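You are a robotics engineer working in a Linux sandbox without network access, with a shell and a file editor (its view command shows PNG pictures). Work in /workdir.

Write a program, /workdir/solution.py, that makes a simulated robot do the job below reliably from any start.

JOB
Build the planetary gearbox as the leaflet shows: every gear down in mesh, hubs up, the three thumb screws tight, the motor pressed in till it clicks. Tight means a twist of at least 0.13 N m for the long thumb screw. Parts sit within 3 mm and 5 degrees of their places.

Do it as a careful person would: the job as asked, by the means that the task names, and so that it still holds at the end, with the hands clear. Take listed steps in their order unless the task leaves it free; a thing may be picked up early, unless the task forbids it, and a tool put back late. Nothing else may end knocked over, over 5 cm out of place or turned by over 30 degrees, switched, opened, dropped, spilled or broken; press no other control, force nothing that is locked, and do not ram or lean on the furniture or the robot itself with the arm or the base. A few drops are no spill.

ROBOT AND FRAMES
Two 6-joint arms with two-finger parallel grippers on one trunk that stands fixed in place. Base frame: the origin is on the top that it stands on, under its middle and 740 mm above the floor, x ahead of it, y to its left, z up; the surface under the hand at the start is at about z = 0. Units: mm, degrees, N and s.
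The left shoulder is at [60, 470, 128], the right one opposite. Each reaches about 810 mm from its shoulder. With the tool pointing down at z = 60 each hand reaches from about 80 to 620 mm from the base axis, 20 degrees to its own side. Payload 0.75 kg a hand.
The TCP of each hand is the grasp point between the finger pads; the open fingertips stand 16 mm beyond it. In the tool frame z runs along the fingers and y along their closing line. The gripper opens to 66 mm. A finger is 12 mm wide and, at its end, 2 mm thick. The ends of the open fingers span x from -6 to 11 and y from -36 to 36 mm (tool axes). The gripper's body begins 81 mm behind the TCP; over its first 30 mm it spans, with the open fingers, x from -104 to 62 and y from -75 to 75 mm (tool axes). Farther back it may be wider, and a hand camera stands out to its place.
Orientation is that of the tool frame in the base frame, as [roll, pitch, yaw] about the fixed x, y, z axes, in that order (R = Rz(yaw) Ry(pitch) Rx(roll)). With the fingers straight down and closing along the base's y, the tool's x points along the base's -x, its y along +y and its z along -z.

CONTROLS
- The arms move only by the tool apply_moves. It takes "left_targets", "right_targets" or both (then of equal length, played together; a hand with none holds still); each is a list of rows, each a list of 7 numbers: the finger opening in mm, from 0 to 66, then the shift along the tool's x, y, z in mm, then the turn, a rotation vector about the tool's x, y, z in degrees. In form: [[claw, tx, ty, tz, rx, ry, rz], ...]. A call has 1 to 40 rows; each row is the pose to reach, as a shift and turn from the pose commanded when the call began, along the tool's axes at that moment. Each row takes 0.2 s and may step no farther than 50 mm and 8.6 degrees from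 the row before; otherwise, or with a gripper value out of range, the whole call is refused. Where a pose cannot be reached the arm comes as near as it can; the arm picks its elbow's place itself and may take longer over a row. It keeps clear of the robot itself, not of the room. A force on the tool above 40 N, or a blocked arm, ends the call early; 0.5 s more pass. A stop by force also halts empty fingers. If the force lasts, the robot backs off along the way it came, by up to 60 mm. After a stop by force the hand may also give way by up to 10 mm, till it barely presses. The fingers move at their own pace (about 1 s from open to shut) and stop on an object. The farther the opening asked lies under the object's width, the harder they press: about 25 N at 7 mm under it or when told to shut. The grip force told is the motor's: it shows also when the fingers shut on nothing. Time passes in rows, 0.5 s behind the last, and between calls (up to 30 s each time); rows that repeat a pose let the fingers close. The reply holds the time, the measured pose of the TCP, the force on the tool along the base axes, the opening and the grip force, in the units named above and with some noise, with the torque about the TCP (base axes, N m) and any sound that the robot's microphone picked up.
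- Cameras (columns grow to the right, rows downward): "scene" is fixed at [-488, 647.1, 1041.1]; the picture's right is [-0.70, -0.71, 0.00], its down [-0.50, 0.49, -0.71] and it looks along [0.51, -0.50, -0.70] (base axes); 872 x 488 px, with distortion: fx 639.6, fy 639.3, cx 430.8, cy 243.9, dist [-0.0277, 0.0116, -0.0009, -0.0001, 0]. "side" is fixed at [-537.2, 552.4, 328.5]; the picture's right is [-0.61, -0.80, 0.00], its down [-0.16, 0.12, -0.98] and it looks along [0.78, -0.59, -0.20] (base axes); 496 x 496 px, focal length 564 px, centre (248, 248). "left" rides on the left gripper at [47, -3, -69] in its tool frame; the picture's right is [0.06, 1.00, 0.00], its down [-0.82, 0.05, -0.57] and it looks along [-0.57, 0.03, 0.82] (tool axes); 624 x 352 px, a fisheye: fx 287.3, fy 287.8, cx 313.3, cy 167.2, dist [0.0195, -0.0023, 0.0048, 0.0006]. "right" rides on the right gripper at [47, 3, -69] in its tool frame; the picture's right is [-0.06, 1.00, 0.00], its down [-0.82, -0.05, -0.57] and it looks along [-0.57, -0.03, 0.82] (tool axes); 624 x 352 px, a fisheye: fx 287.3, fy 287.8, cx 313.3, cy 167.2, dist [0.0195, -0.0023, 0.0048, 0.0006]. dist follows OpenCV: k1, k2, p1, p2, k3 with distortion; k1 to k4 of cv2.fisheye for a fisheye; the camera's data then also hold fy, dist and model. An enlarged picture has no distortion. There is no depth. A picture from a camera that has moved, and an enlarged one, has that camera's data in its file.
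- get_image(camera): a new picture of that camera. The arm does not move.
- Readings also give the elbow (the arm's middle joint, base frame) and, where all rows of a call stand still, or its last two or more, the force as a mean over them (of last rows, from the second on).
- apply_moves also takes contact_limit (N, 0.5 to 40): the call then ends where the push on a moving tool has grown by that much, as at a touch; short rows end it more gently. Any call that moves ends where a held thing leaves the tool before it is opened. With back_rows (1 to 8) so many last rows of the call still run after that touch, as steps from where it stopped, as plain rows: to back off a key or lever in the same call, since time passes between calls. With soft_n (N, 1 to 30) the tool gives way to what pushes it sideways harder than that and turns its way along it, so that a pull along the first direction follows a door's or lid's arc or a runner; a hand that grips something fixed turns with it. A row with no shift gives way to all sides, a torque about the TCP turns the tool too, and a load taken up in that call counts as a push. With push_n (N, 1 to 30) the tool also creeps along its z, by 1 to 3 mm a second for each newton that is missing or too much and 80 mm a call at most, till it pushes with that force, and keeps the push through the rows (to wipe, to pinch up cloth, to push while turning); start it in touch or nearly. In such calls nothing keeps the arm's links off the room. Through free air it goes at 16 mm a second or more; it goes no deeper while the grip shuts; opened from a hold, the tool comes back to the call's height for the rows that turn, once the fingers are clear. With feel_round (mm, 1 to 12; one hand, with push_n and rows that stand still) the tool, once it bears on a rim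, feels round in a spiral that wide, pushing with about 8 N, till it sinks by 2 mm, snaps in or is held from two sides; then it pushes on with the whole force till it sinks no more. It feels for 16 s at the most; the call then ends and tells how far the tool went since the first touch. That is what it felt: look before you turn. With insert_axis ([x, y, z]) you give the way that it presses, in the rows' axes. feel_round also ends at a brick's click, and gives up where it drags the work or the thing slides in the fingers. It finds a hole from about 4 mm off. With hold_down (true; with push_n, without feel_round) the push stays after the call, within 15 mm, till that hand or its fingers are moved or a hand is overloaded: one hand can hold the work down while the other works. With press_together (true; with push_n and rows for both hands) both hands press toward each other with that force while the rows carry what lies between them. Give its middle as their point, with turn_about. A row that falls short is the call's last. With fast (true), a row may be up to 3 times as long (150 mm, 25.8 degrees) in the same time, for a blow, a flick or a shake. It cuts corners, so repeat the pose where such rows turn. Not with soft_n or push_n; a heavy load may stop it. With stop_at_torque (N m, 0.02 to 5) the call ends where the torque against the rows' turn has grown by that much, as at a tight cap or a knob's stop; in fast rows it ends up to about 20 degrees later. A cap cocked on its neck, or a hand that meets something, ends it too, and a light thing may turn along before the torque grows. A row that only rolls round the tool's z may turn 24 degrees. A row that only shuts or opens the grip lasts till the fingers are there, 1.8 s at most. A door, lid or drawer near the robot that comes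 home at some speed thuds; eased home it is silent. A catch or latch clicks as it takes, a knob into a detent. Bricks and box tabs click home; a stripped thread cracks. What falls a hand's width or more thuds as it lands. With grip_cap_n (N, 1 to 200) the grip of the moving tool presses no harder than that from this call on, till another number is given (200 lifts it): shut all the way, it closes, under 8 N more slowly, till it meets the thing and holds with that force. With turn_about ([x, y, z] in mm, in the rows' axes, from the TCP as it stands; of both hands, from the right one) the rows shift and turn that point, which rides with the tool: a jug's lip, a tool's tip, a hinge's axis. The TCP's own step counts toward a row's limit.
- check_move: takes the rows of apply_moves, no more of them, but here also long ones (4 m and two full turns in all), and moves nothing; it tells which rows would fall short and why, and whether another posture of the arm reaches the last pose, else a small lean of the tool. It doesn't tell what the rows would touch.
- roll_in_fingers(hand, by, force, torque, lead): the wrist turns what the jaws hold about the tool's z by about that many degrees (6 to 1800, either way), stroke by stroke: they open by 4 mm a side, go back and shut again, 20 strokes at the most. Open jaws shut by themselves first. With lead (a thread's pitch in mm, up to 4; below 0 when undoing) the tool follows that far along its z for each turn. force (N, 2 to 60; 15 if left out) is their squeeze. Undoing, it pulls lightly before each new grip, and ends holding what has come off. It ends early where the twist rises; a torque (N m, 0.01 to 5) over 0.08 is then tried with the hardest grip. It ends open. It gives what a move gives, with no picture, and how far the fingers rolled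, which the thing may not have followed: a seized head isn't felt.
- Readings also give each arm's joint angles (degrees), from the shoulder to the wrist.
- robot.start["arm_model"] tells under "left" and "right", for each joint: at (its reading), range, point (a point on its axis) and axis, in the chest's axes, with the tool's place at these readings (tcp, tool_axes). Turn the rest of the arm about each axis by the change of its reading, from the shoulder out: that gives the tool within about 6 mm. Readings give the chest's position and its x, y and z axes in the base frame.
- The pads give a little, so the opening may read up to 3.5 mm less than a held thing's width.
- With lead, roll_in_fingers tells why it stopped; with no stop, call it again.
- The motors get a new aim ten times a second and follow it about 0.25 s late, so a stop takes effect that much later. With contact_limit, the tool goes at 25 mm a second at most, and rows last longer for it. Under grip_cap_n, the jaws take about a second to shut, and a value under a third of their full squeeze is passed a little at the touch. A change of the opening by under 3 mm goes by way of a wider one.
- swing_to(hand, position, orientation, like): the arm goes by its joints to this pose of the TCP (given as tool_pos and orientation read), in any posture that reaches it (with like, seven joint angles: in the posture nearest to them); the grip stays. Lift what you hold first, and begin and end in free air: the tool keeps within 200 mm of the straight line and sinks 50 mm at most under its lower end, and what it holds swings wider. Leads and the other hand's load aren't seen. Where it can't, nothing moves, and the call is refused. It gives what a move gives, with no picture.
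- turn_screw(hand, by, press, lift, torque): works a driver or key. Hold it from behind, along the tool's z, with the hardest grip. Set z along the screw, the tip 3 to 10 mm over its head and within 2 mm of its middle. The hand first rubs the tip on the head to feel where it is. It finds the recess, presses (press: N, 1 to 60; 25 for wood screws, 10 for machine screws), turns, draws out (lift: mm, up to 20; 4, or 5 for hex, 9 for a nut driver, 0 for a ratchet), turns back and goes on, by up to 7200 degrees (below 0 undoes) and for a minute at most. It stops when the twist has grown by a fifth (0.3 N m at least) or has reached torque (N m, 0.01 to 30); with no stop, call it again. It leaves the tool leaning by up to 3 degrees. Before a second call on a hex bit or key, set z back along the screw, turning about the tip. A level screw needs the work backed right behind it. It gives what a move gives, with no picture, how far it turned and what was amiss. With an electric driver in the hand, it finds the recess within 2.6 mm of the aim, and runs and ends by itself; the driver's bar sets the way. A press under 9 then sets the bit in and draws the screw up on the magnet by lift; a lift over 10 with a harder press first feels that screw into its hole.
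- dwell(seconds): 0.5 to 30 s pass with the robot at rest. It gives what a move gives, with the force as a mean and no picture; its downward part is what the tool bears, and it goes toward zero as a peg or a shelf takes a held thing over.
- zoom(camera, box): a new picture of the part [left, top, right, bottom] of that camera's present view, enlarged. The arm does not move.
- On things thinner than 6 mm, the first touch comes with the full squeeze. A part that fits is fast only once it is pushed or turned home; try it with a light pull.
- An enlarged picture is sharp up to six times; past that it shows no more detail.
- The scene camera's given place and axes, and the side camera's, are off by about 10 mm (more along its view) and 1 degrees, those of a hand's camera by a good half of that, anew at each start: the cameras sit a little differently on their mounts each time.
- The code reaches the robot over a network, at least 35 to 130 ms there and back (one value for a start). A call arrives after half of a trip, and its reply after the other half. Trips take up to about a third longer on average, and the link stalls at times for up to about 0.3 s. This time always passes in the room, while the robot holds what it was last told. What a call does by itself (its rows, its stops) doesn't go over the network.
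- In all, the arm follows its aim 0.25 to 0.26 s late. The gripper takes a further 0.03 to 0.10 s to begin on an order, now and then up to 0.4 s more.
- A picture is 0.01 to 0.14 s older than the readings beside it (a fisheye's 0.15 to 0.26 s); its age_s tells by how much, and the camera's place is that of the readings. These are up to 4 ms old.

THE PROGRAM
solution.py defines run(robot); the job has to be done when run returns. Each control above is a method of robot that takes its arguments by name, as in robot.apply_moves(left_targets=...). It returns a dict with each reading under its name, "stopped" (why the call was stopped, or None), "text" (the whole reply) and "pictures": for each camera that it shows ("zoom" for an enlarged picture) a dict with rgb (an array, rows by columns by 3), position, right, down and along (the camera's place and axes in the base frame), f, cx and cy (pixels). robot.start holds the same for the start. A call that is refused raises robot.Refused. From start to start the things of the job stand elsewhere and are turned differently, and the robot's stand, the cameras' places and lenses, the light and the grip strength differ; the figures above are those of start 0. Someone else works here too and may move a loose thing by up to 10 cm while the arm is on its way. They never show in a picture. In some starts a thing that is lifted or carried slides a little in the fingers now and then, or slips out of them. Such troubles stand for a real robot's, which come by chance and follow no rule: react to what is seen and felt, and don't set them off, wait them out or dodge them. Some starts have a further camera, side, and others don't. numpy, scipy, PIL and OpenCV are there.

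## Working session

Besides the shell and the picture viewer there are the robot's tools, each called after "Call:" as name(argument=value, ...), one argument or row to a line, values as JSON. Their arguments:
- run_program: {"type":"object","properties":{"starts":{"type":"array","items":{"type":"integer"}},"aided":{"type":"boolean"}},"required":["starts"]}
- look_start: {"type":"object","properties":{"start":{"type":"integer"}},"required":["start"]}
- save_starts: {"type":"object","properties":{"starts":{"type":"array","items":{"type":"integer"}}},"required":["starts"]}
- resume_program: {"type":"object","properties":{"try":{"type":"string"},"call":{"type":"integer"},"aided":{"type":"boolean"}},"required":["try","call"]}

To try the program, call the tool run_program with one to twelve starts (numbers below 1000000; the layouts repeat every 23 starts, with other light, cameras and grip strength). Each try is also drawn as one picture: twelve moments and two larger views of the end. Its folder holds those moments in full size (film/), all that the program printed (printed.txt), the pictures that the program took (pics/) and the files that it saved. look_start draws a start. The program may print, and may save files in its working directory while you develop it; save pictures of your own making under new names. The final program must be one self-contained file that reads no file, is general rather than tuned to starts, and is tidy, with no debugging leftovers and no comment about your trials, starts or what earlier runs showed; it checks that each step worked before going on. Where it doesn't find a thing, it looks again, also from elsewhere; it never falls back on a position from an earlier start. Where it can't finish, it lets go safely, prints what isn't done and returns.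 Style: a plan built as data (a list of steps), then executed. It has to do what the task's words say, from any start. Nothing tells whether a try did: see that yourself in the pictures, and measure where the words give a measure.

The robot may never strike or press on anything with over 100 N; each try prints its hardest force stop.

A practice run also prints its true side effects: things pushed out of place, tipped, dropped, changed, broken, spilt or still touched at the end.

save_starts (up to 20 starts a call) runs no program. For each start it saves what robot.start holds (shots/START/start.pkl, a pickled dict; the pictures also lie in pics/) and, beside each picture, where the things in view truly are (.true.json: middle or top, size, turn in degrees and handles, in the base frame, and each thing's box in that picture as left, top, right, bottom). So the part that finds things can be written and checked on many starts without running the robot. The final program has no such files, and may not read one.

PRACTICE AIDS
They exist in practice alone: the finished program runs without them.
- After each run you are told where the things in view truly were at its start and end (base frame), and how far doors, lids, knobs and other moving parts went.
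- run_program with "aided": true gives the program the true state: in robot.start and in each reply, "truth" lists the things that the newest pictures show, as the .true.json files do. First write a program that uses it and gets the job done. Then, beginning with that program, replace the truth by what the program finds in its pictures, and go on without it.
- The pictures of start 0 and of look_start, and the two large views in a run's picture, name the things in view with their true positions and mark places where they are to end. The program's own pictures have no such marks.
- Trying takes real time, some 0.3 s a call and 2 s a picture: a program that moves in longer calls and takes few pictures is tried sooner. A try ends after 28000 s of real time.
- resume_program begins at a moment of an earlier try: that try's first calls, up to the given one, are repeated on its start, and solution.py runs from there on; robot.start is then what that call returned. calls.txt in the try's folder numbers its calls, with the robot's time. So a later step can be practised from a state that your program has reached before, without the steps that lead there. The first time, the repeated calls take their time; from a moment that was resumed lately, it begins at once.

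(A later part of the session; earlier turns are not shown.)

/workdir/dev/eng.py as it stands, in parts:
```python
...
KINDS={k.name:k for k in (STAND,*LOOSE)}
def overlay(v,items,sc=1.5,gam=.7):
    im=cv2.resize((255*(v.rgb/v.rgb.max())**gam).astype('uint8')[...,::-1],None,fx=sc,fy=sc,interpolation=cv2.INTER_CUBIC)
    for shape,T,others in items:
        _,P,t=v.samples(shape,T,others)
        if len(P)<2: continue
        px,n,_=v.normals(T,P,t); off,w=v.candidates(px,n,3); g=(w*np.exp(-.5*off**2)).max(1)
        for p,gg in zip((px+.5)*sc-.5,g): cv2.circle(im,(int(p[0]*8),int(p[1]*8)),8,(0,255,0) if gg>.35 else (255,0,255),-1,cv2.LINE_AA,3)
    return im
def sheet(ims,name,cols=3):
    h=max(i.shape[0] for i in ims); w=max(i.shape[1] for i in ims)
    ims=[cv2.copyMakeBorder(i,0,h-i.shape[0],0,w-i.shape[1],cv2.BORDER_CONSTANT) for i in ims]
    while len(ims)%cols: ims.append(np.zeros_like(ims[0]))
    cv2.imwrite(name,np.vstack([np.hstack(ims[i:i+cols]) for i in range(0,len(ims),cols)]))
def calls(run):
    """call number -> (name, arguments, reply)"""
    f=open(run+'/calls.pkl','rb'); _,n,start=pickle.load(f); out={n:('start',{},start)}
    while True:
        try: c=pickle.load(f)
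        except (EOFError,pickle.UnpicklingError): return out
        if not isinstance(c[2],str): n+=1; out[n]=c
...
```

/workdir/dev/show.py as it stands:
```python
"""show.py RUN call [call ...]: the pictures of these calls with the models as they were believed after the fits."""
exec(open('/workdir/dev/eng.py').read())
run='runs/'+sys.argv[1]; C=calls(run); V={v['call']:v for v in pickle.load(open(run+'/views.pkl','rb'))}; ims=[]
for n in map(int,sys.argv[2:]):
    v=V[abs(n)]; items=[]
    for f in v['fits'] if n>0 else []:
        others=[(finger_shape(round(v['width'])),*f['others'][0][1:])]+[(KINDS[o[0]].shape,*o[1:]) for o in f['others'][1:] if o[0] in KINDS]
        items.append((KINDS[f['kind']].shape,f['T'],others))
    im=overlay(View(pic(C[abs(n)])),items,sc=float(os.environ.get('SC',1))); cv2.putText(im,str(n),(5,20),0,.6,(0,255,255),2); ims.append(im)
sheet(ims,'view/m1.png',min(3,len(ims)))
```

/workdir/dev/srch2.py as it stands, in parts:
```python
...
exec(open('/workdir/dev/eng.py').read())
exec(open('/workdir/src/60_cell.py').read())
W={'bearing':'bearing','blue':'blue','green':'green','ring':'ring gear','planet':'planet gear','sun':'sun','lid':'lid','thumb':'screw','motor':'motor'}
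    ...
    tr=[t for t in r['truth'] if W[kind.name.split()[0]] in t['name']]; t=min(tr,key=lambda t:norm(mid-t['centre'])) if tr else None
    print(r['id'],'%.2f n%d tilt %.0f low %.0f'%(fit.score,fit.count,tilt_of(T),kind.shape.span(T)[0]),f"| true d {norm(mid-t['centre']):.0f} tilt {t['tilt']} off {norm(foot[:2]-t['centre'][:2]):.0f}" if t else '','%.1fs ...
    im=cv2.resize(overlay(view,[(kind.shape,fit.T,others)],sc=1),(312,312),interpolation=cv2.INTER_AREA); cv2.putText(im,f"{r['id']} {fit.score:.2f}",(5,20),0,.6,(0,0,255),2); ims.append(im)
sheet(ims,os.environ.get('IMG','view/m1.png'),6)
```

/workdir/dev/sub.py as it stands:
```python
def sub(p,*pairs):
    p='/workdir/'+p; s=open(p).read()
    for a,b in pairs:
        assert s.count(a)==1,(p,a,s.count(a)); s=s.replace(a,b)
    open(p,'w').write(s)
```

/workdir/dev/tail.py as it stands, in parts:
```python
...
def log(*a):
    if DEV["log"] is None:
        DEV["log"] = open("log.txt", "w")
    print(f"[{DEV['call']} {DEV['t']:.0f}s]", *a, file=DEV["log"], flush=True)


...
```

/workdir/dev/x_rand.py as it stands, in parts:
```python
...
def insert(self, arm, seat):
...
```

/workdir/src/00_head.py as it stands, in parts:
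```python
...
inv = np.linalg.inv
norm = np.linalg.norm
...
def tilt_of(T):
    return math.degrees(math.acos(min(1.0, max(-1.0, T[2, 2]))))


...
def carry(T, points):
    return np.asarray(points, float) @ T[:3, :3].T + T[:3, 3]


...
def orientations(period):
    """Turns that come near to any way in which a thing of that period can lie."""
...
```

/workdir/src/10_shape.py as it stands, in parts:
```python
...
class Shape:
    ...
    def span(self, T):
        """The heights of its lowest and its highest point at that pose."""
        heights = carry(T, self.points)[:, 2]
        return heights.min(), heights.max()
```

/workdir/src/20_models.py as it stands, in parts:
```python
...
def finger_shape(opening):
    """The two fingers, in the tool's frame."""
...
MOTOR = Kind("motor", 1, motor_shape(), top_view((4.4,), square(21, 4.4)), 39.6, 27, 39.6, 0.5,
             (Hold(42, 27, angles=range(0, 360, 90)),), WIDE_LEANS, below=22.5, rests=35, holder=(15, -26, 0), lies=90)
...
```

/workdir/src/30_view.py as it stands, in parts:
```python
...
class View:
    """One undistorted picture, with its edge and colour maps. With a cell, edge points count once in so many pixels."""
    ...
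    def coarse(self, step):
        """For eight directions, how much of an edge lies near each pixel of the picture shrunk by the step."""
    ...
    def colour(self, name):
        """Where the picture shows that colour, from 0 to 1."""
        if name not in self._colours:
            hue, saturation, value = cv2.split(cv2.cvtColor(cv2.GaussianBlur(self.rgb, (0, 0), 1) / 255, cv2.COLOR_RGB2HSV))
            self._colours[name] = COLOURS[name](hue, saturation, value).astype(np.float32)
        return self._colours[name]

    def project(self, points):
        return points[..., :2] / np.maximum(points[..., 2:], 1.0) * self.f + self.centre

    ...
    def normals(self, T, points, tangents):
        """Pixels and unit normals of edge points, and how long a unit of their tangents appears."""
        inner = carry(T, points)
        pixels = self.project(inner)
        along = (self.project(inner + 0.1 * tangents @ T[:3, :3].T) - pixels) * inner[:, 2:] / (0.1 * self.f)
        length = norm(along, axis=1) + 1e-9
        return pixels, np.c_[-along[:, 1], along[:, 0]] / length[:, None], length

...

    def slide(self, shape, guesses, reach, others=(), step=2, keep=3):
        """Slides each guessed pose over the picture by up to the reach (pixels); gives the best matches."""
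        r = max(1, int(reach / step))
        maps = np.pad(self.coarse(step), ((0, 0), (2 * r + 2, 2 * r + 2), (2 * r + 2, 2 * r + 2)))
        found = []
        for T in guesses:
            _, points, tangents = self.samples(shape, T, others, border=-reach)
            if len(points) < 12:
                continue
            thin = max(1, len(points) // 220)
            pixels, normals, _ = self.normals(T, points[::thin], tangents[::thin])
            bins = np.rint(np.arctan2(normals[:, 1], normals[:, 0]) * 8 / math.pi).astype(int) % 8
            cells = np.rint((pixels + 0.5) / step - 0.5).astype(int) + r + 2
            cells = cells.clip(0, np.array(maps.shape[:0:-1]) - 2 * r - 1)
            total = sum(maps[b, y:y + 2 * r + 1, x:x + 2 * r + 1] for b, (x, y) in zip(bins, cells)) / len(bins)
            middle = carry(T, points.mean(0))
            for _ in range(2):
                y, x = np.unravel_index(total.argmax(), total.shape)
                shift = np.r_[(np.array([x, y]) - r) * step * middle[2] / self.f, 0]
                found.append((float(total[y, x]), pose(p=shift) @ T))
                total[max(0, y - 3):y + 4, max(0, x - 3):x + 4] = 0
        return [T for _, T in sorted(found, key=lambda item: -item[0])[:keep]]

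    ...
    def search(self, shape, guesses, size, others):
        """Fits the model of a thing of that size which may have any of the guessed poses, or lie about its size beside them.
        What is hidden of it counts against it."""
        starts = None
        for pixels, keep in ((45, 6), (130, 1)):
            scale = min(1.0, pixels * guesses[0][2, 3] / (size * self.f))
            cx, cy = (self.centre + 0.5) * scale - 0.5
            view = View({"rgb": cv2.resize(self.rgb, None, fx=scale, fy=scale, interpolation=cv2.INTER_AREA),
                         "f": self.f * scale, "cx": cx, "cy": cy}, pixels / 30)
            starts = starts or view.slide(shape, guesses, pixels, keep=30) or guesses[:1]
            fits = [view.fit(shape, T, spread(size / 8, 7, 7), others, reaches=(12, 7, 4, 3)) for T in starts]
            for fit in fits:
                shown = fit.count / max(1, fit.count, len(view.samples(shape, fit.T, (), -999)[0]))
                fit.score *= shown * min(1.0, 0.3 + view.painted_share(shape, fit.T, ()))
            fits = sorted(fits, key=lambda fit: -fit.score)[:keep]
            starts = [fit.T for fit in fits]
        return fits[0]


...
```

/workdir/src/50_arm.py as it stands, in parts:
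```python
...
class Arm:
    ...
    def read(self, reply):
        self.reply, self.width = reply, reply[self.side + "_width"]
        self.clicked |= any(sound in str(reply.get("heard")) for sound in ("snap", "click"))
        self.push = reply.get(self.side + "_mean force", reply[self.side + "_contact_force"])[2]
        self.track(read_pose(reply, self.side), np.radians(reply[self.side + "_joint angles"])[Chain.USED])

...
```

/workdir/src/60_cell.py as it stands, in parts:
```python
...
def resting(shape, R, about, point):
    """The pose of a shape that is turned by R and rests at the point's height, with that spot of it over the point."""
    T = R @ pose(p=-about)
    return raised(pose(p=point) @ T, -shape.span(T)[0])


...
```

```bash
cd /workdir; grep -A22 " survey" runs/028_start110/log.txt | cut -c1-120 | head -24; python3 dev/show.py runs/028_start110 257 259 270 276
```

```text
Traceback (most recent call last):
  File "/workdir/dev/show.py", line 3, in <module>
    run='runs/'+sys.argv[1]; C=calls(run); V={v['call']:v for v in pickle.load(open(run+'/views.pkl','rb'))}; ims=[]
                               ~~~~~^^^^^
  File "<string>", line 21, in calls
FileNotFoundError: [Errno 2] No such file or directory: 'runs/runs/028_start110/calls.pkl'
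```

View /workdir/view/m1.png

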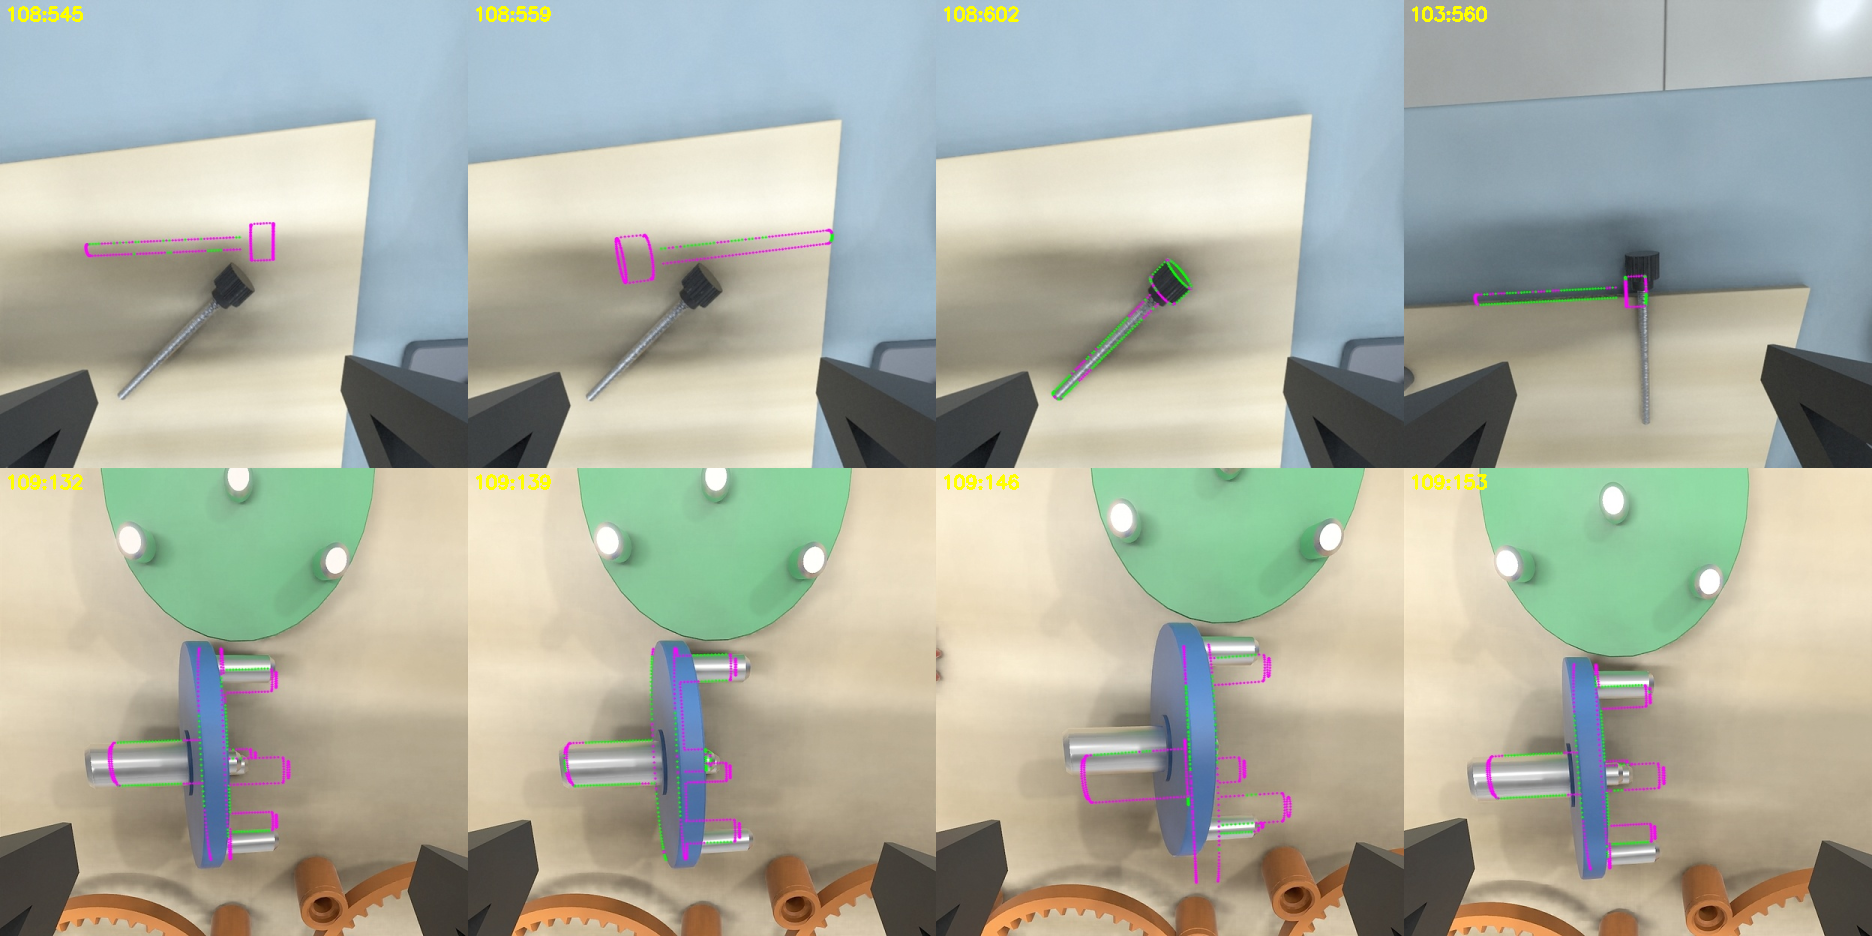

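```bash
cd /workdir; grep -n "survey" runs/028_start110/log.txt | head; sed -n 108,128p runs/028_start110/log.txt | cut -c1-120; python3 dev/show.py 028_start110 257 259 270 276
```

```text
[55 121s]   admit thumb screw missing 2 [ 145.73 -355.75    8.41] yaw -1.4 tilt [ 0.38 -0.47] tilt 1 span [  9.  115.5]
[56 128s]   travel right to [  70. -335.  195.] yaw 40 miss [0.78 0.34 1.67]
[57 128s]       fit planet gear: 0.42 n250 paint 1.0 d [ 0.62  0.28 -0.06] [-0.34  0.32 -0.6 ] chi 0.8 f503 0.3s
[58 128s]       fit planet gear: 0.57 n246 paint 1.0 d [-0.34  0.26 -0.93] [-0.38  0.1  -0.43] chi 0.5 f1622 0.4s
[58 128s]   admit planet gear missing 3 [  14.32 -260.78    7.03] yaw -1.0 tilt [-0.61  0.39] tilt 1 span [ 7.  24.6]
[58 128s]       fit thumb screw: 0.34 n183 paint 1.0 d [ 0.05 -0.12 -1.25] [ 0.03 -0.42 -0.17] chi 0.7 f503 0.2s
[59 128s]       fit thumb screw: 0.47 n236 paint 0.8 d [ 1.07  0.09 -0.76] [ 0.03 -0.62 -0.11] chi 1.1 f1622 0.2s
[59 128s]   admit thumb screw missing 1 [  22.84 -355.35    7.01] yaw -0.3 tilt [ 0.06 -1.02] tilt 1 span [  7.6 114.2]
[59 128s]       fit thumb screw: 0.29 n169 paint 1.0 d [-0.09 -0.9  -0.55] [-0.3  -0.1   0.25] chi 0.6 f503 0.2s
[60 128s]       fit thumb screw: 0.51 n210 paint 0.8 d [ 1.88 -0.42  0.59] [-0.47 -0.91  0.16] chi 1.7 f1634 0.3s
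[60 128s]   admit thumb screw missing 0 [  83.44 -354.82    8.92] yaw 0.4 tilt [-0.78 -0.97] tilt 1 span [  9.5 116.1]
[61 134s]   travel right to [  70. -190.  195.] yaw 0 miss [ 0.12 -1.57  2.08]
[62 134s]       fit planet gear: 0.46 n607 paint 1.0 d [-0.33  0.26 -1.53] [-0.03 -0.38 -8.09] chi 0.6 f503 0.5s
[63 134s]       fit planet gear: 0.60 n608 paint 1.0 d [0.01 0.05 0.2 ] [-0.24  0.25 -0.09] chi 0.4 f1624 0.7s
[63 134s]   admit planet gear missing 2 [  14.24 -201.52    6.67] yaw -8.2 tilt [-0.18 -0.2 ] tilt 0 span [ 6.7 24.2]
[63 134s]       fit planet gear: 0.44 n576 paint 1.0 d [ 0.17  0.23 -2.02] [-0.37  0.12 14.3 ] chi 0.7 f503 0.4s
[64 134s]       fit planet gear: 0.59 n577 paint 1.0 d [-0.02 -0.18  0.59] [ 0.   -0.39  0.14] chi 0.5 f1632 0.7s
[64 134s]   admit planet gear missing 1 [  74.76 -141.55    6.69] yaw 14.4 tilt [-0.32 -0.13] tilt 0 span [ 6.7 24.2]
[64 134s]       fit planet gear: 0.47 n658 paint 1.0 d [-0.36  0.08 -2.15] [-0.33 -0.12 14.82] chi 0.7 f503 0.4s
[65 134s]       fit planet gear: 0.58 n663 paint 1.0 d [-0.17 -0.39  0.98] [-0.24 -0.06 -0.01] chi 0.4 f1618 0.8s
[65 134s]   admit planet gear missing 0 [  14.17 -141.49    7.16] yaw 14.8 tilt [-0.44 -0.16] tilt 0 span [ 7.1 24.7]
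```

View /workdir/view/m1.png

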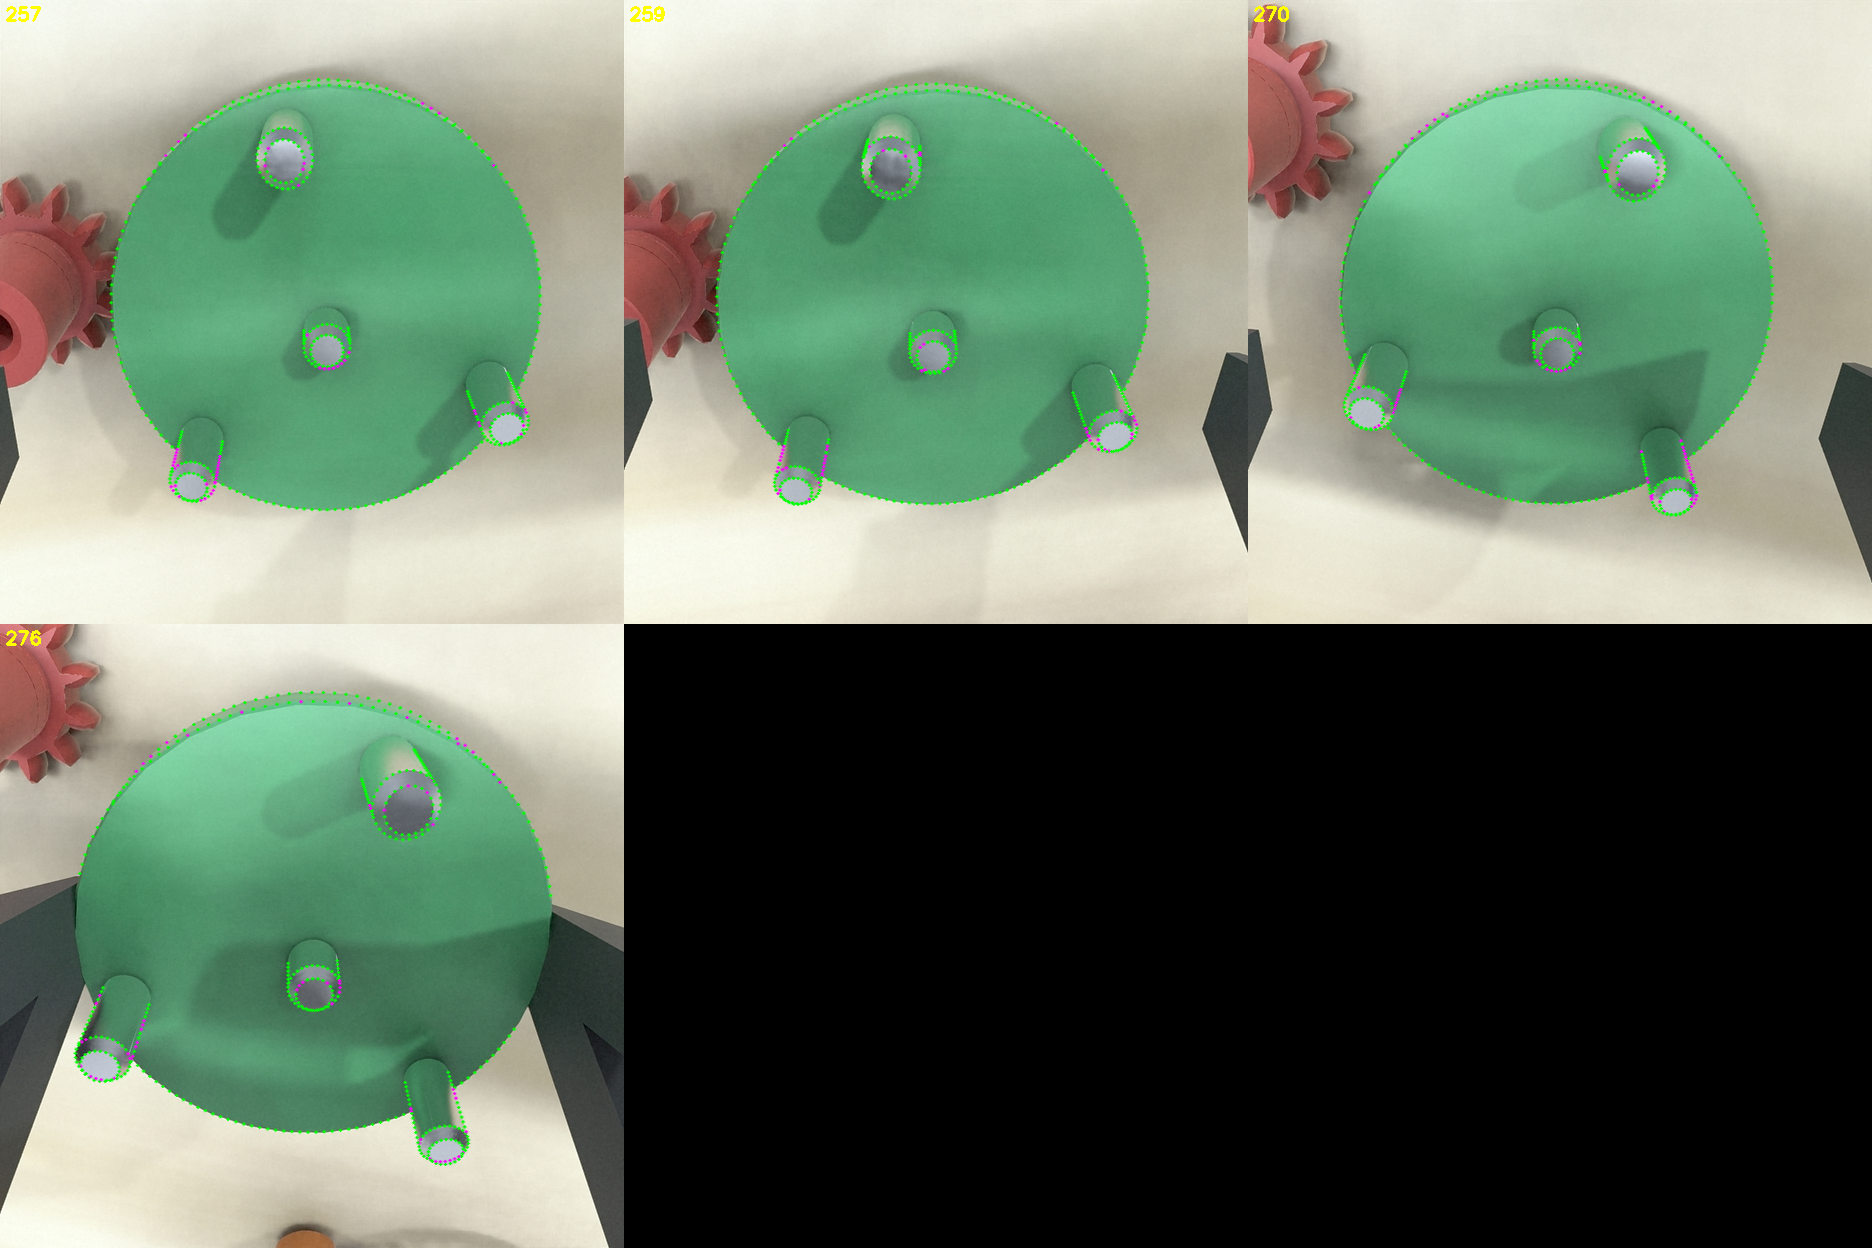

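```bash
cd /workdir; grep "admit sun\|admit green" runs/028_start110/log.txt | cut -c1-130; awk '/===== 12 /,/===== 13 /' runs/028_start110/log.txt | grep -v "stops so far" | grep "resight\|TROUBLE\|DROP" | cut -c1-130 | head; for r in runs/02[3-8]*; do grep -H "no longer where" $r/log.txt | cut -c1-120 | head -2; done | head -30
```

```text
[28 60s]   admit green carrier missing 0 [ 45.01 229.7   10.18] yaw 0.5 tilt [-0.12 -0.02] tilt 0 span [10.2 50.2]
[33 74s]   admit sun gear missing 0 [ 87.09 140.3    8.94] yaw 0.5 tilt [0.16 0.04] tilt 0 span [ 8.9 39.3]
[569 947s]   admit sun gear missing 0 [ 35.28 186.23   8.71] yaw -64.2 tilt [0.03 0.1 ] tilt 0 span [ 8.7 39. ]
[560 930s]   TROUBLE in resight : the sun gear is no longer where it was
[573 952s]   resight [ 35.41 186.02   8.8 ] yaw -64.1 tilt [-0.07  0.03]
[576 958s]   resight [ 35.5  185.77   8.79] yaw -64.0 tilt [-0.11  0.01]
runs/024_start21/log.txt:[626 1126s]   TROUBLE in resight : the motor is no longer where it was
runs/024_start21/log.txt:[642 1146s]   TROUBLE in resight : the motor is no longer where it was
runs/024_start22/log.txt:[389 626s]   TROUBLE in resight : the sun gear is no longer where it was
runs/024_start22/log.txt:[649 1142s]   TROUBLE in resight : the motor is no longer where it was
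runs/024_start23/log.txt:[125 222s]   TROUBLE in resight : the ring gear is no longer where it was
runs/024_start28/log.txt:[400 671s]   TROUBLE in resight : the lid is no longer where it was
runs/024_start29/log.txt:[346 537s]   TROUBLE in resight : the sun gear is no longer where it was
runs/026_start32/log.txt:[128 215s]   TROUBLE in resight : the ring gear is no longer where it was
runs/027_start0/log.txt:[150 342s]   TROUBLE in resight : the thumb screw is no longer where it was
runs/027_start1/log.txt:[154 299s]   TROUBLE in resight : the lid is no longer where it was
runs/027_start1/log.txt:[154 299s] RESULT bad lid the lid is no longer where it was
runs/027_start10/log.txt:[271 556s]   TROUBLE in resight : the motor is no longer where it was
runs/027_start11/log.txt:[220 435s]   TROUBLE in resight : the lid is no longer where it was
runs/027_start3/log.txt:[150 290s]   TROUBLE in resight : the thumb screw is no longer where it was
runs/027_start3/log.txt:[150 290s] RESULT bad thumb screw the thumb screw is no longer where it was
runs/027_start4/log.txt:[310 584s]   TROUBLE in resight : the thumb screw is no longer where it was
runs/027_start4/log.txt:[322 604s]   TROUBLE in resight : the thumb screw is no longer where it was
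runs/027_start6/log.txt:[122 239s]   TROUBLE in resight : the thumb screw is no longer where it was
runs/027_start6/log.txt:[136 260s]   TROUBLE in resight : the thumb screw is no longer where it was
runs/027_start9/log.txt:[92 184s]   TROUBLE in resight : the thumb screw is no longer where it was
runs/027_start9/log.txt:[120 231s]   TROUBLE in resight : the thumb screw is no longer where it was
runs/028_start100/log.txt:[1458 2378s]   TROUBLE in resight : the motor is no longer where it was
runs/028_start104/log.txt:[810 1414s]   TROUBLE in resight : the motor is no longer where it was
runs/028_start104/log.txt:[857 1506s]   TROUBLE in resight : the motor is no longer where it was
runs/028_start105/log.txt:[345 554s]   TROUBLE in resight : the green carrier is no longer where it was
runs/028_start105/log.txt:[591 1021s]   TROUBLE in resight : the sun gear is no longer where it was
runs/028_start106/log.txt:[472 828s]   TROUBLE in resight : the sun gear is no longer where it was
runs/028_start110/log.txt:[560 930s]   TROUBLE in resight : the sun gear is no longer where it was
runs/028_start111/log.txt:[428 680s]   TROUBLE in resight : the sun gear is no longer where it was
```

```bash
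cd /workdir; python3 - <<'E'
import glob,re,numpy as np
rows=[]
for f in sorted(glob.glob('runs/02[3-8]*/log.txt')):
    step=None
    for l in open(f):
        m=re.search(r'===== (\d+)',l)
        if m: step=int(m[1])
        m=re.search(r'^\[(\d+) .*arrive +miss \[(.*?)\] turn \[(.*?)\] F \[(.*?)\]',l)
        if m:
            miss=np.array(m[2].split(),float); F=np.array(m[4].split(),float); rows.append((f[5:-8],int(m[1]),step,miss,F))
F=np.array([r[4][2] for r in rows]); print(len(F),np.percentile(F,[0,1,50,99,99.9]))
for r in rows:
    if r[4][2]>9: print(r[0],r[1],r[2],r[3],r[4])
E
```

```text
6061 [-2.3    -0.72    2.14    4.318  28.6222]
023_start10 625 19 [ 4.67 -1.07  6.4 ] [-0.39 -3.15 15.81]
023_start12 571 19 [2.7  0.99 6.43] [ 0.61 -0.3  15.57]
023_start18 593 18 [-3.04 -0.8   6.79] [-0.12 -0.48 14.33]
027_start1 168 1 [3.63 4.34 5.31] [ 0.62 -0.84 15.64]
027_start1 169 1 [1.26 0.86 3.76] [-0.13 -2.52 25.5 ]
027_start1 170 1 [0.87 0.75 3.45] [-1.11 -4.97 30.44]
027_start1 194 1 [3.42 2.92 4.17] [ 0.49 -1.   14.  ]
027_start1 195 1 [3.37 1.46 3.7 ] [ 1.58 -1.84 20.87]
027_start1 196 1 [0.57 1.41 3.39] [ 1.36 -3.03 30.16]
027_start1 203 1 [3.04 1.81 3.81] [ 1.05 -0.33 10.89]
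027_start10 296 1 [ 1.51 -0.43  4.39] [ 0.39 -1.74 13.62]
027_start10 297 1 [ 3.77 -0.51  0.43] [ 2.52 -2.   13.5 ]
027_start10 298 1 [-2.34 -1.47 -2.26] [ 0.94 -1.2  10.31]
027_start10 299 1 [-2.88  0.51 -2.38] [ 0.07 -0.58  9.11]
027_start10 323 1 [ 0.68 -0.25  7.59] [-0.87 -3.41 17.03]
027_start10 324 1 [0.76 2.68 6.54] [-1.67 -6.17 27.24]
027_start10 325 1 [1.67 0.76 1.28] [-1.6  -7.51 28.5 ]
027_start10 326 1 [-0.41  0.24 -0.04] [-2.13 -7.64 28.63]
027_start2 206 1 [1.8  2.76 3.51] [-1.07 -1.69 16.54]
027_start2 207 1 [0.28 0.55 1.15] [-0.19 -0.14 16.31]
027_start3 352 1 [-0.06 -1.65  6.95] [-2.16  3.81 21.97]
027_start3 363 1 [ 0.68 -0.77  4.6 ] [-0.2   1.41 13.42]
027_start3 364 1 [-0.05 -1.5   4.53] [ 0.05  4.21 21.77]
027_start3 365 1 [-0.46 -1.07  4.04] [ 0.45  7.89 27.2 ]
027_start3 366 1 [ 0.2  -1.53  1.32] [ 1.06  8.79 29.69]
027_start3 367 1 [ 0.38 -0.38  0.33] [ 1.31  9.24 29.4 ]
027_start3 400 1 [-0.68 -0.75  4.34] [ 0.16  2.56 17.17]
027_start3 401 1 [-0.09 -1.21  4.34] [ 0.25  7.18 21.57]
027_start3 402 1 [ 0.44 -3.43  3.92] [ 1.    6.31 27.07]
027_start3 403 1 [0.16 0.18 1.63] [ 0.98  8.14 29.49]
028_start105 445 7 [ 0.03 -0.97  3.19] [-2.54  4.7  13.66]
028_start105 446 7 [ 0.73 -2.21  1.08] [-0.32 -0.97 12.1 ]
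028_start105 447 7 [ 1.25 -1.19  2.76] [-2.    2.9  16.93]
028_start106 732 19 [ 2.29 -2.15  7.41] [-0.69 -4.33 16.8 ]
028_start106 733 19 [ 3.23 -0.41  7.32] [-0.63 -8.15 25.54]
028_start106 734 19 [3.43 0.3  7.05] [ 0.66 -9.17 31.53]
028_start108 706 16 [-0.54  0.7   1.38] [ 1.27 -2.79 11.24]
028_start108 707 16 [-0.44  1.12  1.28] [ 2.07 -5.35 18.53]
028_start108 708 16 [0.31 0.41 1.28] [ 1.11 -6.01 19.52]
028_start108 709 16 [-0.23  0.32  1.28] [ 0.05 -6.57 20.34]
028_start108 710 16 [-0.46 -0.08  1.49] [-0.04 -6.66 18.83]
028_start110 260 7 [ 0.02 -7.27  8.3 ] [ 0.73  6.13 26.18]
```

```bash
cd /workdir; sed -n 1,99p src/00_head.py; cat dev/mkhunts.py 2>/dev/null | head -30; ls dev; ls -la /tmp/hunts.pkl
```

```text
"""Builds the planetary gearbox of the leaflet with two arms and their hand cameras.

Every part is known as a wire model. Fitting these models to enlarged hand-camera pictures tells
where the parts lie, how a part sits in the fingers and how the arm's readings differ from the truth.
"""
import contextlib
import functools
import itertools
import math
from dataclasses import dataclass

import cv2
import numpy as np
from scipy.linalg import block_diag
from scipy.spatial import ConvexHull
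from scipy.spatial.transform import Rotation

inv = np.linalg.inv
norm = np.linalg.norm


# ---------------------------------------------------------------- rigid motions (mm, radians)

def turn(vector):
    return cv2.Rodrigues(np.asarray(vector, float))[0]


def turn_vector(R):
    return Rotation.from_matrix(R).as_rotvec()


def pose(R=None, p=(0, 0, 0)):
    T = np.eye(4)
    if R is not None:
        T[:3, :3] = R
    T[:3, 3] = p
    return T


def flat(x=0.0, y=0.0, z=0.0, yaw=0.0):
    """An upright pose; the yaw is in degrees."""
    return pose(turn([0, 0, math.radians(yaw)]), (x, y, z))


def yaw_of(T):
    return math.degrees(math.atan2(T[1, 0] - T[0, 1], T[0, 0] + T[1, 1]))


def upright(T):
    return flat(*T[:3, 3], yaw_of(T))


def tilt_of(T):
    return math.degrees(math.acos(min(1.0, max(-1.0, T[2, 2]))))


def wrap(angle, period=360.0):
    return (angle + period / 2) % period - period / 2


def twist(v):
    """The small motion with the shift v[:3] and the rotation vector v[3:]."""
    return pose(turn(v[3:]), v[:3])


def untwist(T):
    return np.r_[T[:3, 3], turn_vector(T[:3, :3])]


def carry(T, points):
    return np.asarray(points, float) @ T[:3, :3].T + T[:3, 3]


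def polar(radius, degrees):
    return radius * math.cos(math.radians(degrees)), radius * math.sin(math.radians(degrees))


def orientations(period):
    """Turns that come near to any way in which a thing of that period can lie."""
    step = 15 if period > 20 else 7.5
    for tilt in np.arange(0, 181, step):
        for azimuth in np.linspace(0, 360, max(1, round(360 * math.sin(math.radians(tilt)) / step)), endpoint=False):
            for spin in np.arange(0, period if period > 20 else 1, step):
                yield pose(Rotation.from_euler("ZYZ", (azimuth, tilt, spin), degrees=True).as_matrix())


def spread(shift, tilt, yaw):
    """A covariance for a small motion, from deviations in mm and degrees."""
    return np.diag(np.r_[np.broadcast_to(shift, 3), np.radians(np.broadcast_to(tilt, 2)), math.radians(yaw)] ** 2)


def adjoint(T):
    """Maps a small motion given in a frame into the frame in which that frame has the pose T."""
    R, (x, y, z) = T[:3, :3], T[:3, 3]
    A = np.zeros((6, 6))
    A[:3, :3] = A[3:, 3:] = R
    A[:3, 3:] = np.array([[0, -z, y], [z, 0, -x], [-y, x, 0]]) @ R
    return A

a.py
adm.py
an1.py
an2.py
an3.py
an4.py
an5.py
base0.py
base1.py
build.py
bundle.py
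cal1.pkl
cal1.py
cal2.py
dims.json
eng.py
finger.py
heap2.py
lg.sh
metro.py
metro2.py
mkset.py
mkwide.py
mock.py
models.py
mont.py
mounts.pkl
one.py
ovs.py
refit.py
replay.py
show.py
slides.py
spots.py
srch.py
srch2.py
stats.py
sub.py
tail.py
tight.py
tsum.py
x_drop.py
x_move.py
x_rand.py
x_steps.py
x_survey.py
x_tumble.py
-rw-r--r-- 1 agent agent 143138293 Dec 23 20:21 /tmp/hunts.pkl
```

```bash
cd /workdir; cat > dev/mkhunt2.py <<'E'
"""collects the search pictures of batch 028 into /tmp/hunts2.pkl"""
import re
exec(open('/workdir/dev/eng.py').read())
out=[]
for run in sorted(glob.glob('/workdir/runs/028_start*')):
    C=None; V={v['call']:v for v in pickle.load(open(run+'/views.pkl','rb'))}; seen=[]
    for l in open(run+'/log.txt'):
        m=re.search(r'identify ([a-z ]+) at (\S+) (\S+) (\S+)',l)
        if m: kind,foot=m[1],np.array(m.groups()[1:],float)
        m=re.match(r'\[(\d+) .*search: (\S+)',l)
        if m:
            n=int(m[1])
            if sum(k==kind and norm(f-foot)<8 for k,f in seen)>=2: continue
            seen.append((kind,foot)); C=C or calls(run); p=dict(next(iter(C[n][2]['pictures'].values())))
            p['rgb']=cv2.imencode('.jpg',cv2.imdecode(p['rgb'],1),[1,97])[1]
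            out.append(dict(id=f'{run[-3:]}:{n}',kind=kind,foot=foot,pic=p,camera=V[n]['camera'],tool=V[n]['tool'],width=V[n]['width'],truth=C[n][2].get('truth') or [],old=float(m[2])))
    del C
pickle.dump(out,open('/tmp/hunts2.pkl','wb'))
W={'bearing':'bearing','blue':'blue','green':'green','ring':'ring gear','planet':'planet gear','sun':'sun','lid':'lid','thumb':'screw','motor':'motor'}
import collections; print(collections.Counter(r['kind'] for r in out))
for r in out:
    tr=[t for t in r['truth'] if W[r['kind'].split()[0]] in t['name'] and norm(r['foot'][:2]-t['centre'][:2])<70 and (t.get('tilt',0)>3 or 'screw' not in t['name'])]
    if tr and r['kind']!='motor': print(r['id'],r['kind'],r['foot'],r['old'],[(t['centre'],t['tilt']) for t in tr][:1])
E
python3 dev/mkhunt2.py
```

```text
Counter({'motor': 152, 'thumb screw': 71, 'blue carrier': 18, 'lid': 11, 'sun gear': 10, 'planet gear': 7, 'green carrier': 6, 'ring gear': 3})
100:393 planet gear [  60. -192.    4.] 0.5 [([63.0, -192.0, 18.0], 0)]
101:193 planet gear [  41. -111.    4.] 0.59 [([41.0, -110.0, 18.0], 0)]
101:382 sun gear [64. 74.  4.] 0.43 [([65.0, 74.0, 11.0], 104)]
101:416 sun gear [175. 254.   4.] 0.49 [([172.0, 258.0, 20.0], 105)]
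101:446 sun gear [ 30. 140.   4.] 0.61 [([29.0, 140.0, 24.0], 0)]
101:495 lid [ 205. -148.    4.] 0.65 [([204.0, -161.0, 32.0], 0)]
102:462 thumb screw [  30. -159.    4.] 0.06 [([63.0, -190.0, 15.0], 86)]
102:469 thumb screw [  30. -158.    4.] 0.49 [([63.0, -190.0, 15.0], 86)]
103:125 blue carrier [ 99. 187.   4.] 0.64 [([93.0, 187.0, 33.0], 0)]
103:439 lid [ 212. -144.    4.] 0.69 [([210.0, -146.0, 32.0], 0)]
103:524 thumb screw [ 157. -309.    4.] 0.6 [([129.0, -276.0, 15.0], 86)]
103:560 thumb screw [ -31. -197.    4.] 0.48 [([11.0, -193.0, 12.0], 90)]
103:707 thumb screw [ -31. -196.    4.] 0.46 [([11.0, -193.0, 12.0], 90)]
104:206 planet gear [  82. -118.    4.] 0.59 [([82.0, -116.0, 18.0], 0)]
104:426 sun gear [123. 127.   4.] 0.61 [([120.0, 128.0, 24.0], 0)]
105:117 blue carrier [147. 341.   4.] 0.67 [([141.0, 349.0, 33.0], 180)]
105:166 blue carrier [190. 247.   4.] 0.62 [([188.0, 249.0, 28.0], 49)]
105:194 blue carrier [ 99. 329.   4.] 0.72 [([95.0, 330.0, 33.0], 0)]
105:350 green carrier [106. 241.   4.] 0.56 [([105.0, 242.0, 32.0], 50)]
105:376 green carrier [137. 111.   4.] 0.38 [([134.0, 107.0, 28.0], 72)]
105:384 green carrier [136. 110.   4.] 0.39 [([134.0, 107.0, 28.0], 72)]
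105:396 green carrier [96. 99.  4.] 0.14 [([134.0, 107.0, 28.0], 72)]
105:431 green carrier [136. 170.   4.] 0.54 [([133.0, 171.0, 31.0], 49)]
105:596 sun gear [165. 147.   4.] 0.61 [([166.0, 146.0, 24.0], 0)]
105:624 sun gear [162. 133.   4.] 0.61 [([162.0, 133.0, 24.0], 0)]
105:732 thumb screw [ 223. -219.    4.] 0.62 [([186.0, -193.0, 15.0], 86)]
105:743 thumb screw [ 225. -219.    4.] 0.6 [([186.0, -193.0, 15.0], 86)]
105:788 thumb screw [ 200. -248.    4.] 0.61 [([171.0, -213.0, 15.0], 86)]
105:808 thumb screw [ 200. -248.    4.] 0.61 [([171.0, -213.0, 15.0], 86)]
105:861 thumb screw [  19. -202.    4.] 0.52 [([60.0, -202.0, 12.0], 90)]
106:151 ring gear [249. 140.   4.] 0.7 [([240.0, 141.0, 22.0], 3)]
106:239 planet gear [  84. -128.    4.] 0.54 [([82.0, -128.0, 18.0], 0)]
106:325 green carrier [131. 134.   4.] 0.67 [([124.0, 134.0, 29.0], 0)]
106:477 sun gear [166. 231.   4.] 0.6 [([162.0, 231.0, 24.0], 0)]
106:532 lid [ 249. -134.    4.] 0.65 [([248.0, -144.0, 29.0], 7)]
107:167 ring gear [175. 158.   4.] 0.66 [([157.0, 151.0, 23.0], 0)]
107:247 planet gear [  42. -103.    4.] 0.46 [([40.0, -103.0, 18.0], 0)]
108:149 blue carrier [ 57. 166.   4.] 0.54 [([58.0, 170.0, 29.0], 48)]
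108:461 lid [ 199. -119.    4.] 0.33 [([197.0, -116.0, 29.0], 7)]
108:545 thumb screw [  39. -175.    4.] 0.04 [([69.0, -208.0, 15.0], 86)]
108:559 thumb screw [  40. -175.    4.] 0.06 [([69.0, -208.0, 15.0], 86)]
109:132 blue carrier [100. 237.   4.] 0.24 [([103.0, 219.0, 39.0], 101)]
109:139 blue carrier [101. 236.   4.] 0.3 [([103.0, 219.0, 39.0], 101)]
109:146 blue carrier [105. 226.   4.] 0.22 [([103.0, 219.0, 39.0], 101)]
109:153 blue carrier [ 96. 243.   4.] 0.3 [([103.0, 219.0, 39.0], 101)]
109:156 blue carrier [ 55. 230.   4.] 0.12 [([103.0, 219.0, 39.0], 101)]
109:166 blue carrier [138. 224.   4.] 0.21 [([103.0, 219.0, 39.0], 101)]
109:169 blue carrier [ 54. 238.   4.] 0.1 [([103.0, 219.0, 39.0], 101)]
109:180 blue carrier [111. 219.   4.] 0.2 [([103.0, 219.0, 39.0], 101)]
109:263 blue carrier [ 55. 229.   4.] 0.12 [([103.0, 219.0, 39.0], 101)]
109:273 blue carrier [137. 224.   4.] 0.18 [([103.0, 219.0, 39.0], 101)]
109:276 blue carrier [ 53. 238.   4.] 0.13 [([103.0, 219.0, 39.0], 101)]
109:287 blue carrier [112. 219.   4.] 0.23 [([103.0, 219.0, 39.0], 101)]
109:359 blue carrier [105. 226.   4.] 0.22 [([103.0, 219.0, 39.0], 101)]
110:363 planet gear [  19. -142.    4.] 0.59 [([18.0, -143.0, 18.0], 0)]
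110:435 planet gear [  19. -140.    4.] 0.59 [([18.0, -141.0, 18.0], 0)]
110:565 sun gear [ 33. 187.   4.] 0.59 [([35.0, 183.0, 24.0], 0)]
110:690 lid [  19. -201.    4.] 0.67 [([23.0, -201.0, 32.0], 0)]
110:779 lid [  16. -206.    4.] 0.69 [([23.0, -205.0, 32.0], 0)]
111:156 ring gear [177. 184.   4.] 0.71 [([161.0, 176.0, 23.0], 0)]
111:433 sun gear [149. 140.   4.] 0.59 [([150.0, 139.0, 24.0], 0)]
111:459 sun gear [181. 118.   4.] 0.61 [([181.0, 117.0, 24.0], 0)]
111:517 lid [ 200. -130.    4.] 0.32 [([199.0, -143.0, 29.0], 7)]
```

```bash
cd /workdir; cat > dev/srch3.py <<'E'
"""srch3.py ids|kind: the search on the collected pictures"""
exec(open('/workdir/dev/eng.py').read())
exec(open('/workdir/src/60_cell.py').read())
W={'bearing':'bearing','blue':'blue','green':'green','ring':'ring gear','planet':'planet gear','sun':'sun','lid':'lid','thumb':'screw','motor':'motor'}
ALL=pickle.load(open('/tmp/hunts2.pkl','rb'))
R_=[r for r in ALL if r['id'] in sys.argv[1].split(',') or r['kind'].startswith(sys.argv[1])][int(os.environ.get('A',0))::int(os.environ.get('S',1))]; ims=[]
for r in R_:
    p=dict(r['pic']); p['rgb']=cv2.imdecode(p['rgb'],1); view=View(p); kind=KINDS[r['kind']]; cam=r['camera']; back=inv(cam); foot=r['foot']
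    others=[(finger_shape(round(r['width'])),back@r['tool'],1.5)]
    about = kind.shape.paint.mean(0) if kind.shape.colour else kind.middle
    t1=time.time(); guesses=[back@resting(kind.shape,R,about,foot) for R in orientations(kind.shape.period)]
    fit=view.search(kind.shape,guesses,kind.size,others); T=cam@fit.T; mid=carry(T,kind.middle)
    tr=[t for t in r['truth'] if W[kind.name.split()[0]] in t['name'] and kind is not MOTOR]; t=min(tr,key=lambda t:norm(mid-t['centre'])) if tr else None
    print(r['id'],'old %.2f new %.2f n%d tilt %.0f low %.0f'%(r['old'],fit.score,fit.count,tilt_of(T),kind.shape.span(T)[0]),f"| true d {norm(mid-t['centre']):.0f} tilt {t['tilt']}" if t else '','%.1fs'%(time.time()-t1),flush=True)
    im=cv2.resize(overlay(view,[(kind.shape,fit.T,others)],sc=1),(312,312),interpolation=cv2.INTER_AREA); cv2.putText(im,f"{r['id']} {fit.score:.2f}",(5,20),0,.6,(0,0,255),2); ims.append(im)
sheet(ims,os.environ.get('IMG','view/m1.png'),6)
E
export OMP_NUM_THREADS=1 OPENBLAS_NUM_THREADS=1
python3 - <<'E'
import sys; sys.path.insert(0,'/workdir/dev')
from sub import sub
sub('src/30_view.py',
("""    def slide(self, shape, guesses, reach, others=(), step=2, keep=3):
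        \"\"\"Slides each guessed pose over the picture by up to the reach (pixels); gives the best matches.\"\"\"
        r = max(1, int(reach / step))
        maps = np.pad(self.coarse(step), ((0, 0), (2 * r + 2, 2 * r + 2), (2 * r + 2, 2 * r + 2)))
        found = []
""","""    def slide(self, shape, guesses, reach, others=(), step=2, keep=3, colour=None):
        \"\"\"Slides each guessed pose over the picture by up to the reach (pixels); gives the best matches.\"\"\"
        r, maps, found = max(1, int(reach / step)), self.coarse(step), []
        if colour:
            maps = [*maps, cv2.resize(self.colour(colour), maps.shape[:0:-1], interpolation=cv2.INTER_AREA)]
        maps = np.pad(maps, ((0, 0), (2 * r + 2, 2 * r + 2), (2 * r + 2, 2 * r + 2)))

        def mean_at(layers, pixels):
            cells = (np.rint((pixels + 0.5) / step - 0.5).astype(int) + r + 2).clip(0, np.array(maps.shape[:0:-1]) - 2 * r - 1)
            return sum(maps[b, y:y + 2 * r + 1, x:x + 2 * r + 1] for b, (x, y) in zip(layers, cells)) / len(cells)

"""),
("""            bins = np.rint(np.arctan2(normals[:, 1], normals[:, 0]) * 8 / math.pi).astype(int) % 8
            cells = np.rint((pixels + 0.5) / step - 0.5).astype(int) + r + 2
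            cells = cells.clip(0, np.array(maps.shape[:0:-1]) - 2 * r - 1)
            total = sum(maps[b, y:y + 2 * r + 1, x:x + 2 * r + 1] for b, (x, y) in zip(bins, cells)) / len(bins)
""","""            total = mean_at(np.rint(np.arctan2(normals[:, 1], normals[:, 0]) * 8 / math.pi).astype(int) % 8, pixels)
            if colour:
                total *= np.minimum(1.0, 0.2 + mean_at(itertools.repeat(8), self.project(carry(T, shape.paint))))
"""),
("starts = starts or view.slide(shape, guesses, pixels, keep=30) or guesses[:1]","starts = starts or view.slide(shape, guesses, pixels, keep=30, colour=shape.colour) or guesses[:1]"))
E
IMG=view/m1.png python3 dev/srch3.py 102:462,103:560,103:707,108:545,108:559,105:861,105:376,105:384,108:461,111:517 > /tmp/a.txt & IMG=view/m2.png python3 dev/srch3.py 109:132,109:139,109:146,109:153,109:180,109:287; wait; cat /tmp/a.txt
```

```text
109:132 old 0.24 new 0.32 n352 tilt 86 low 3 | true d 8 tilt 101 3.8s
109:139 old 0.30 new 0.22 n303 tilt 89 low -8 | true d 20 tilt 101 3.8s
109:146 old 0.22 new 0.20 n335 tilt 89 low 9 | true d 9 tilt 101 3.8s
109:153 old 0.30 new 0.33 n326 tilt 93 low 1 | true d 10 tilt 101 4.0s
109:180 old 0.20 new 0.26 n361 tilt 71 low 10 | true d 8 tilt 101 4.1s
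109:287 old 0.23 new 0.24 n367 tilt 71 low 10 | true d 8 tilt 101 4.0s
102:462 old 0.06 new 0.48 n139 tilt 86 low 8 | true d 3 tilt 86 1.3s
103:560 old 0.48 new 0.48 n126 tilt 91 low -31 | true d 62 tilt 90 1.3s
103:707 old 0.46 new 0.47 n120 tilt 90 low -28 | true d 64 tilt 90 1.3s
105:376 old 0.38 new 0.36 n449 tilt 71 low 0 | true d 1 tilt 72 8.9s
105:384 old 0.39 new 0.38 n442 tilt 71 low 0 | true d 1 tilt 72 8.9s
105:861 old 0.52 new 0.52 n136 tilt 90 low 3 | true d 1 tilt 90 1.3s
108:461 old 0.33 new 0.32 n327 tilt 58 low 24 | true d 54 tilt 7 12.6s
108:545 old 0.04 new 0.51 n138 tilt 86 low 7 | true d 3 tilt 86 1.3s
108:559 old 0.06 new 0.49 n144 tilt 86 low 8 | true d 2 tilt 86 1.4s
111:517 old 0.32 new 0.27 n323 tilt 56 low 20 | true d 48 tilt 7 12.6s
```

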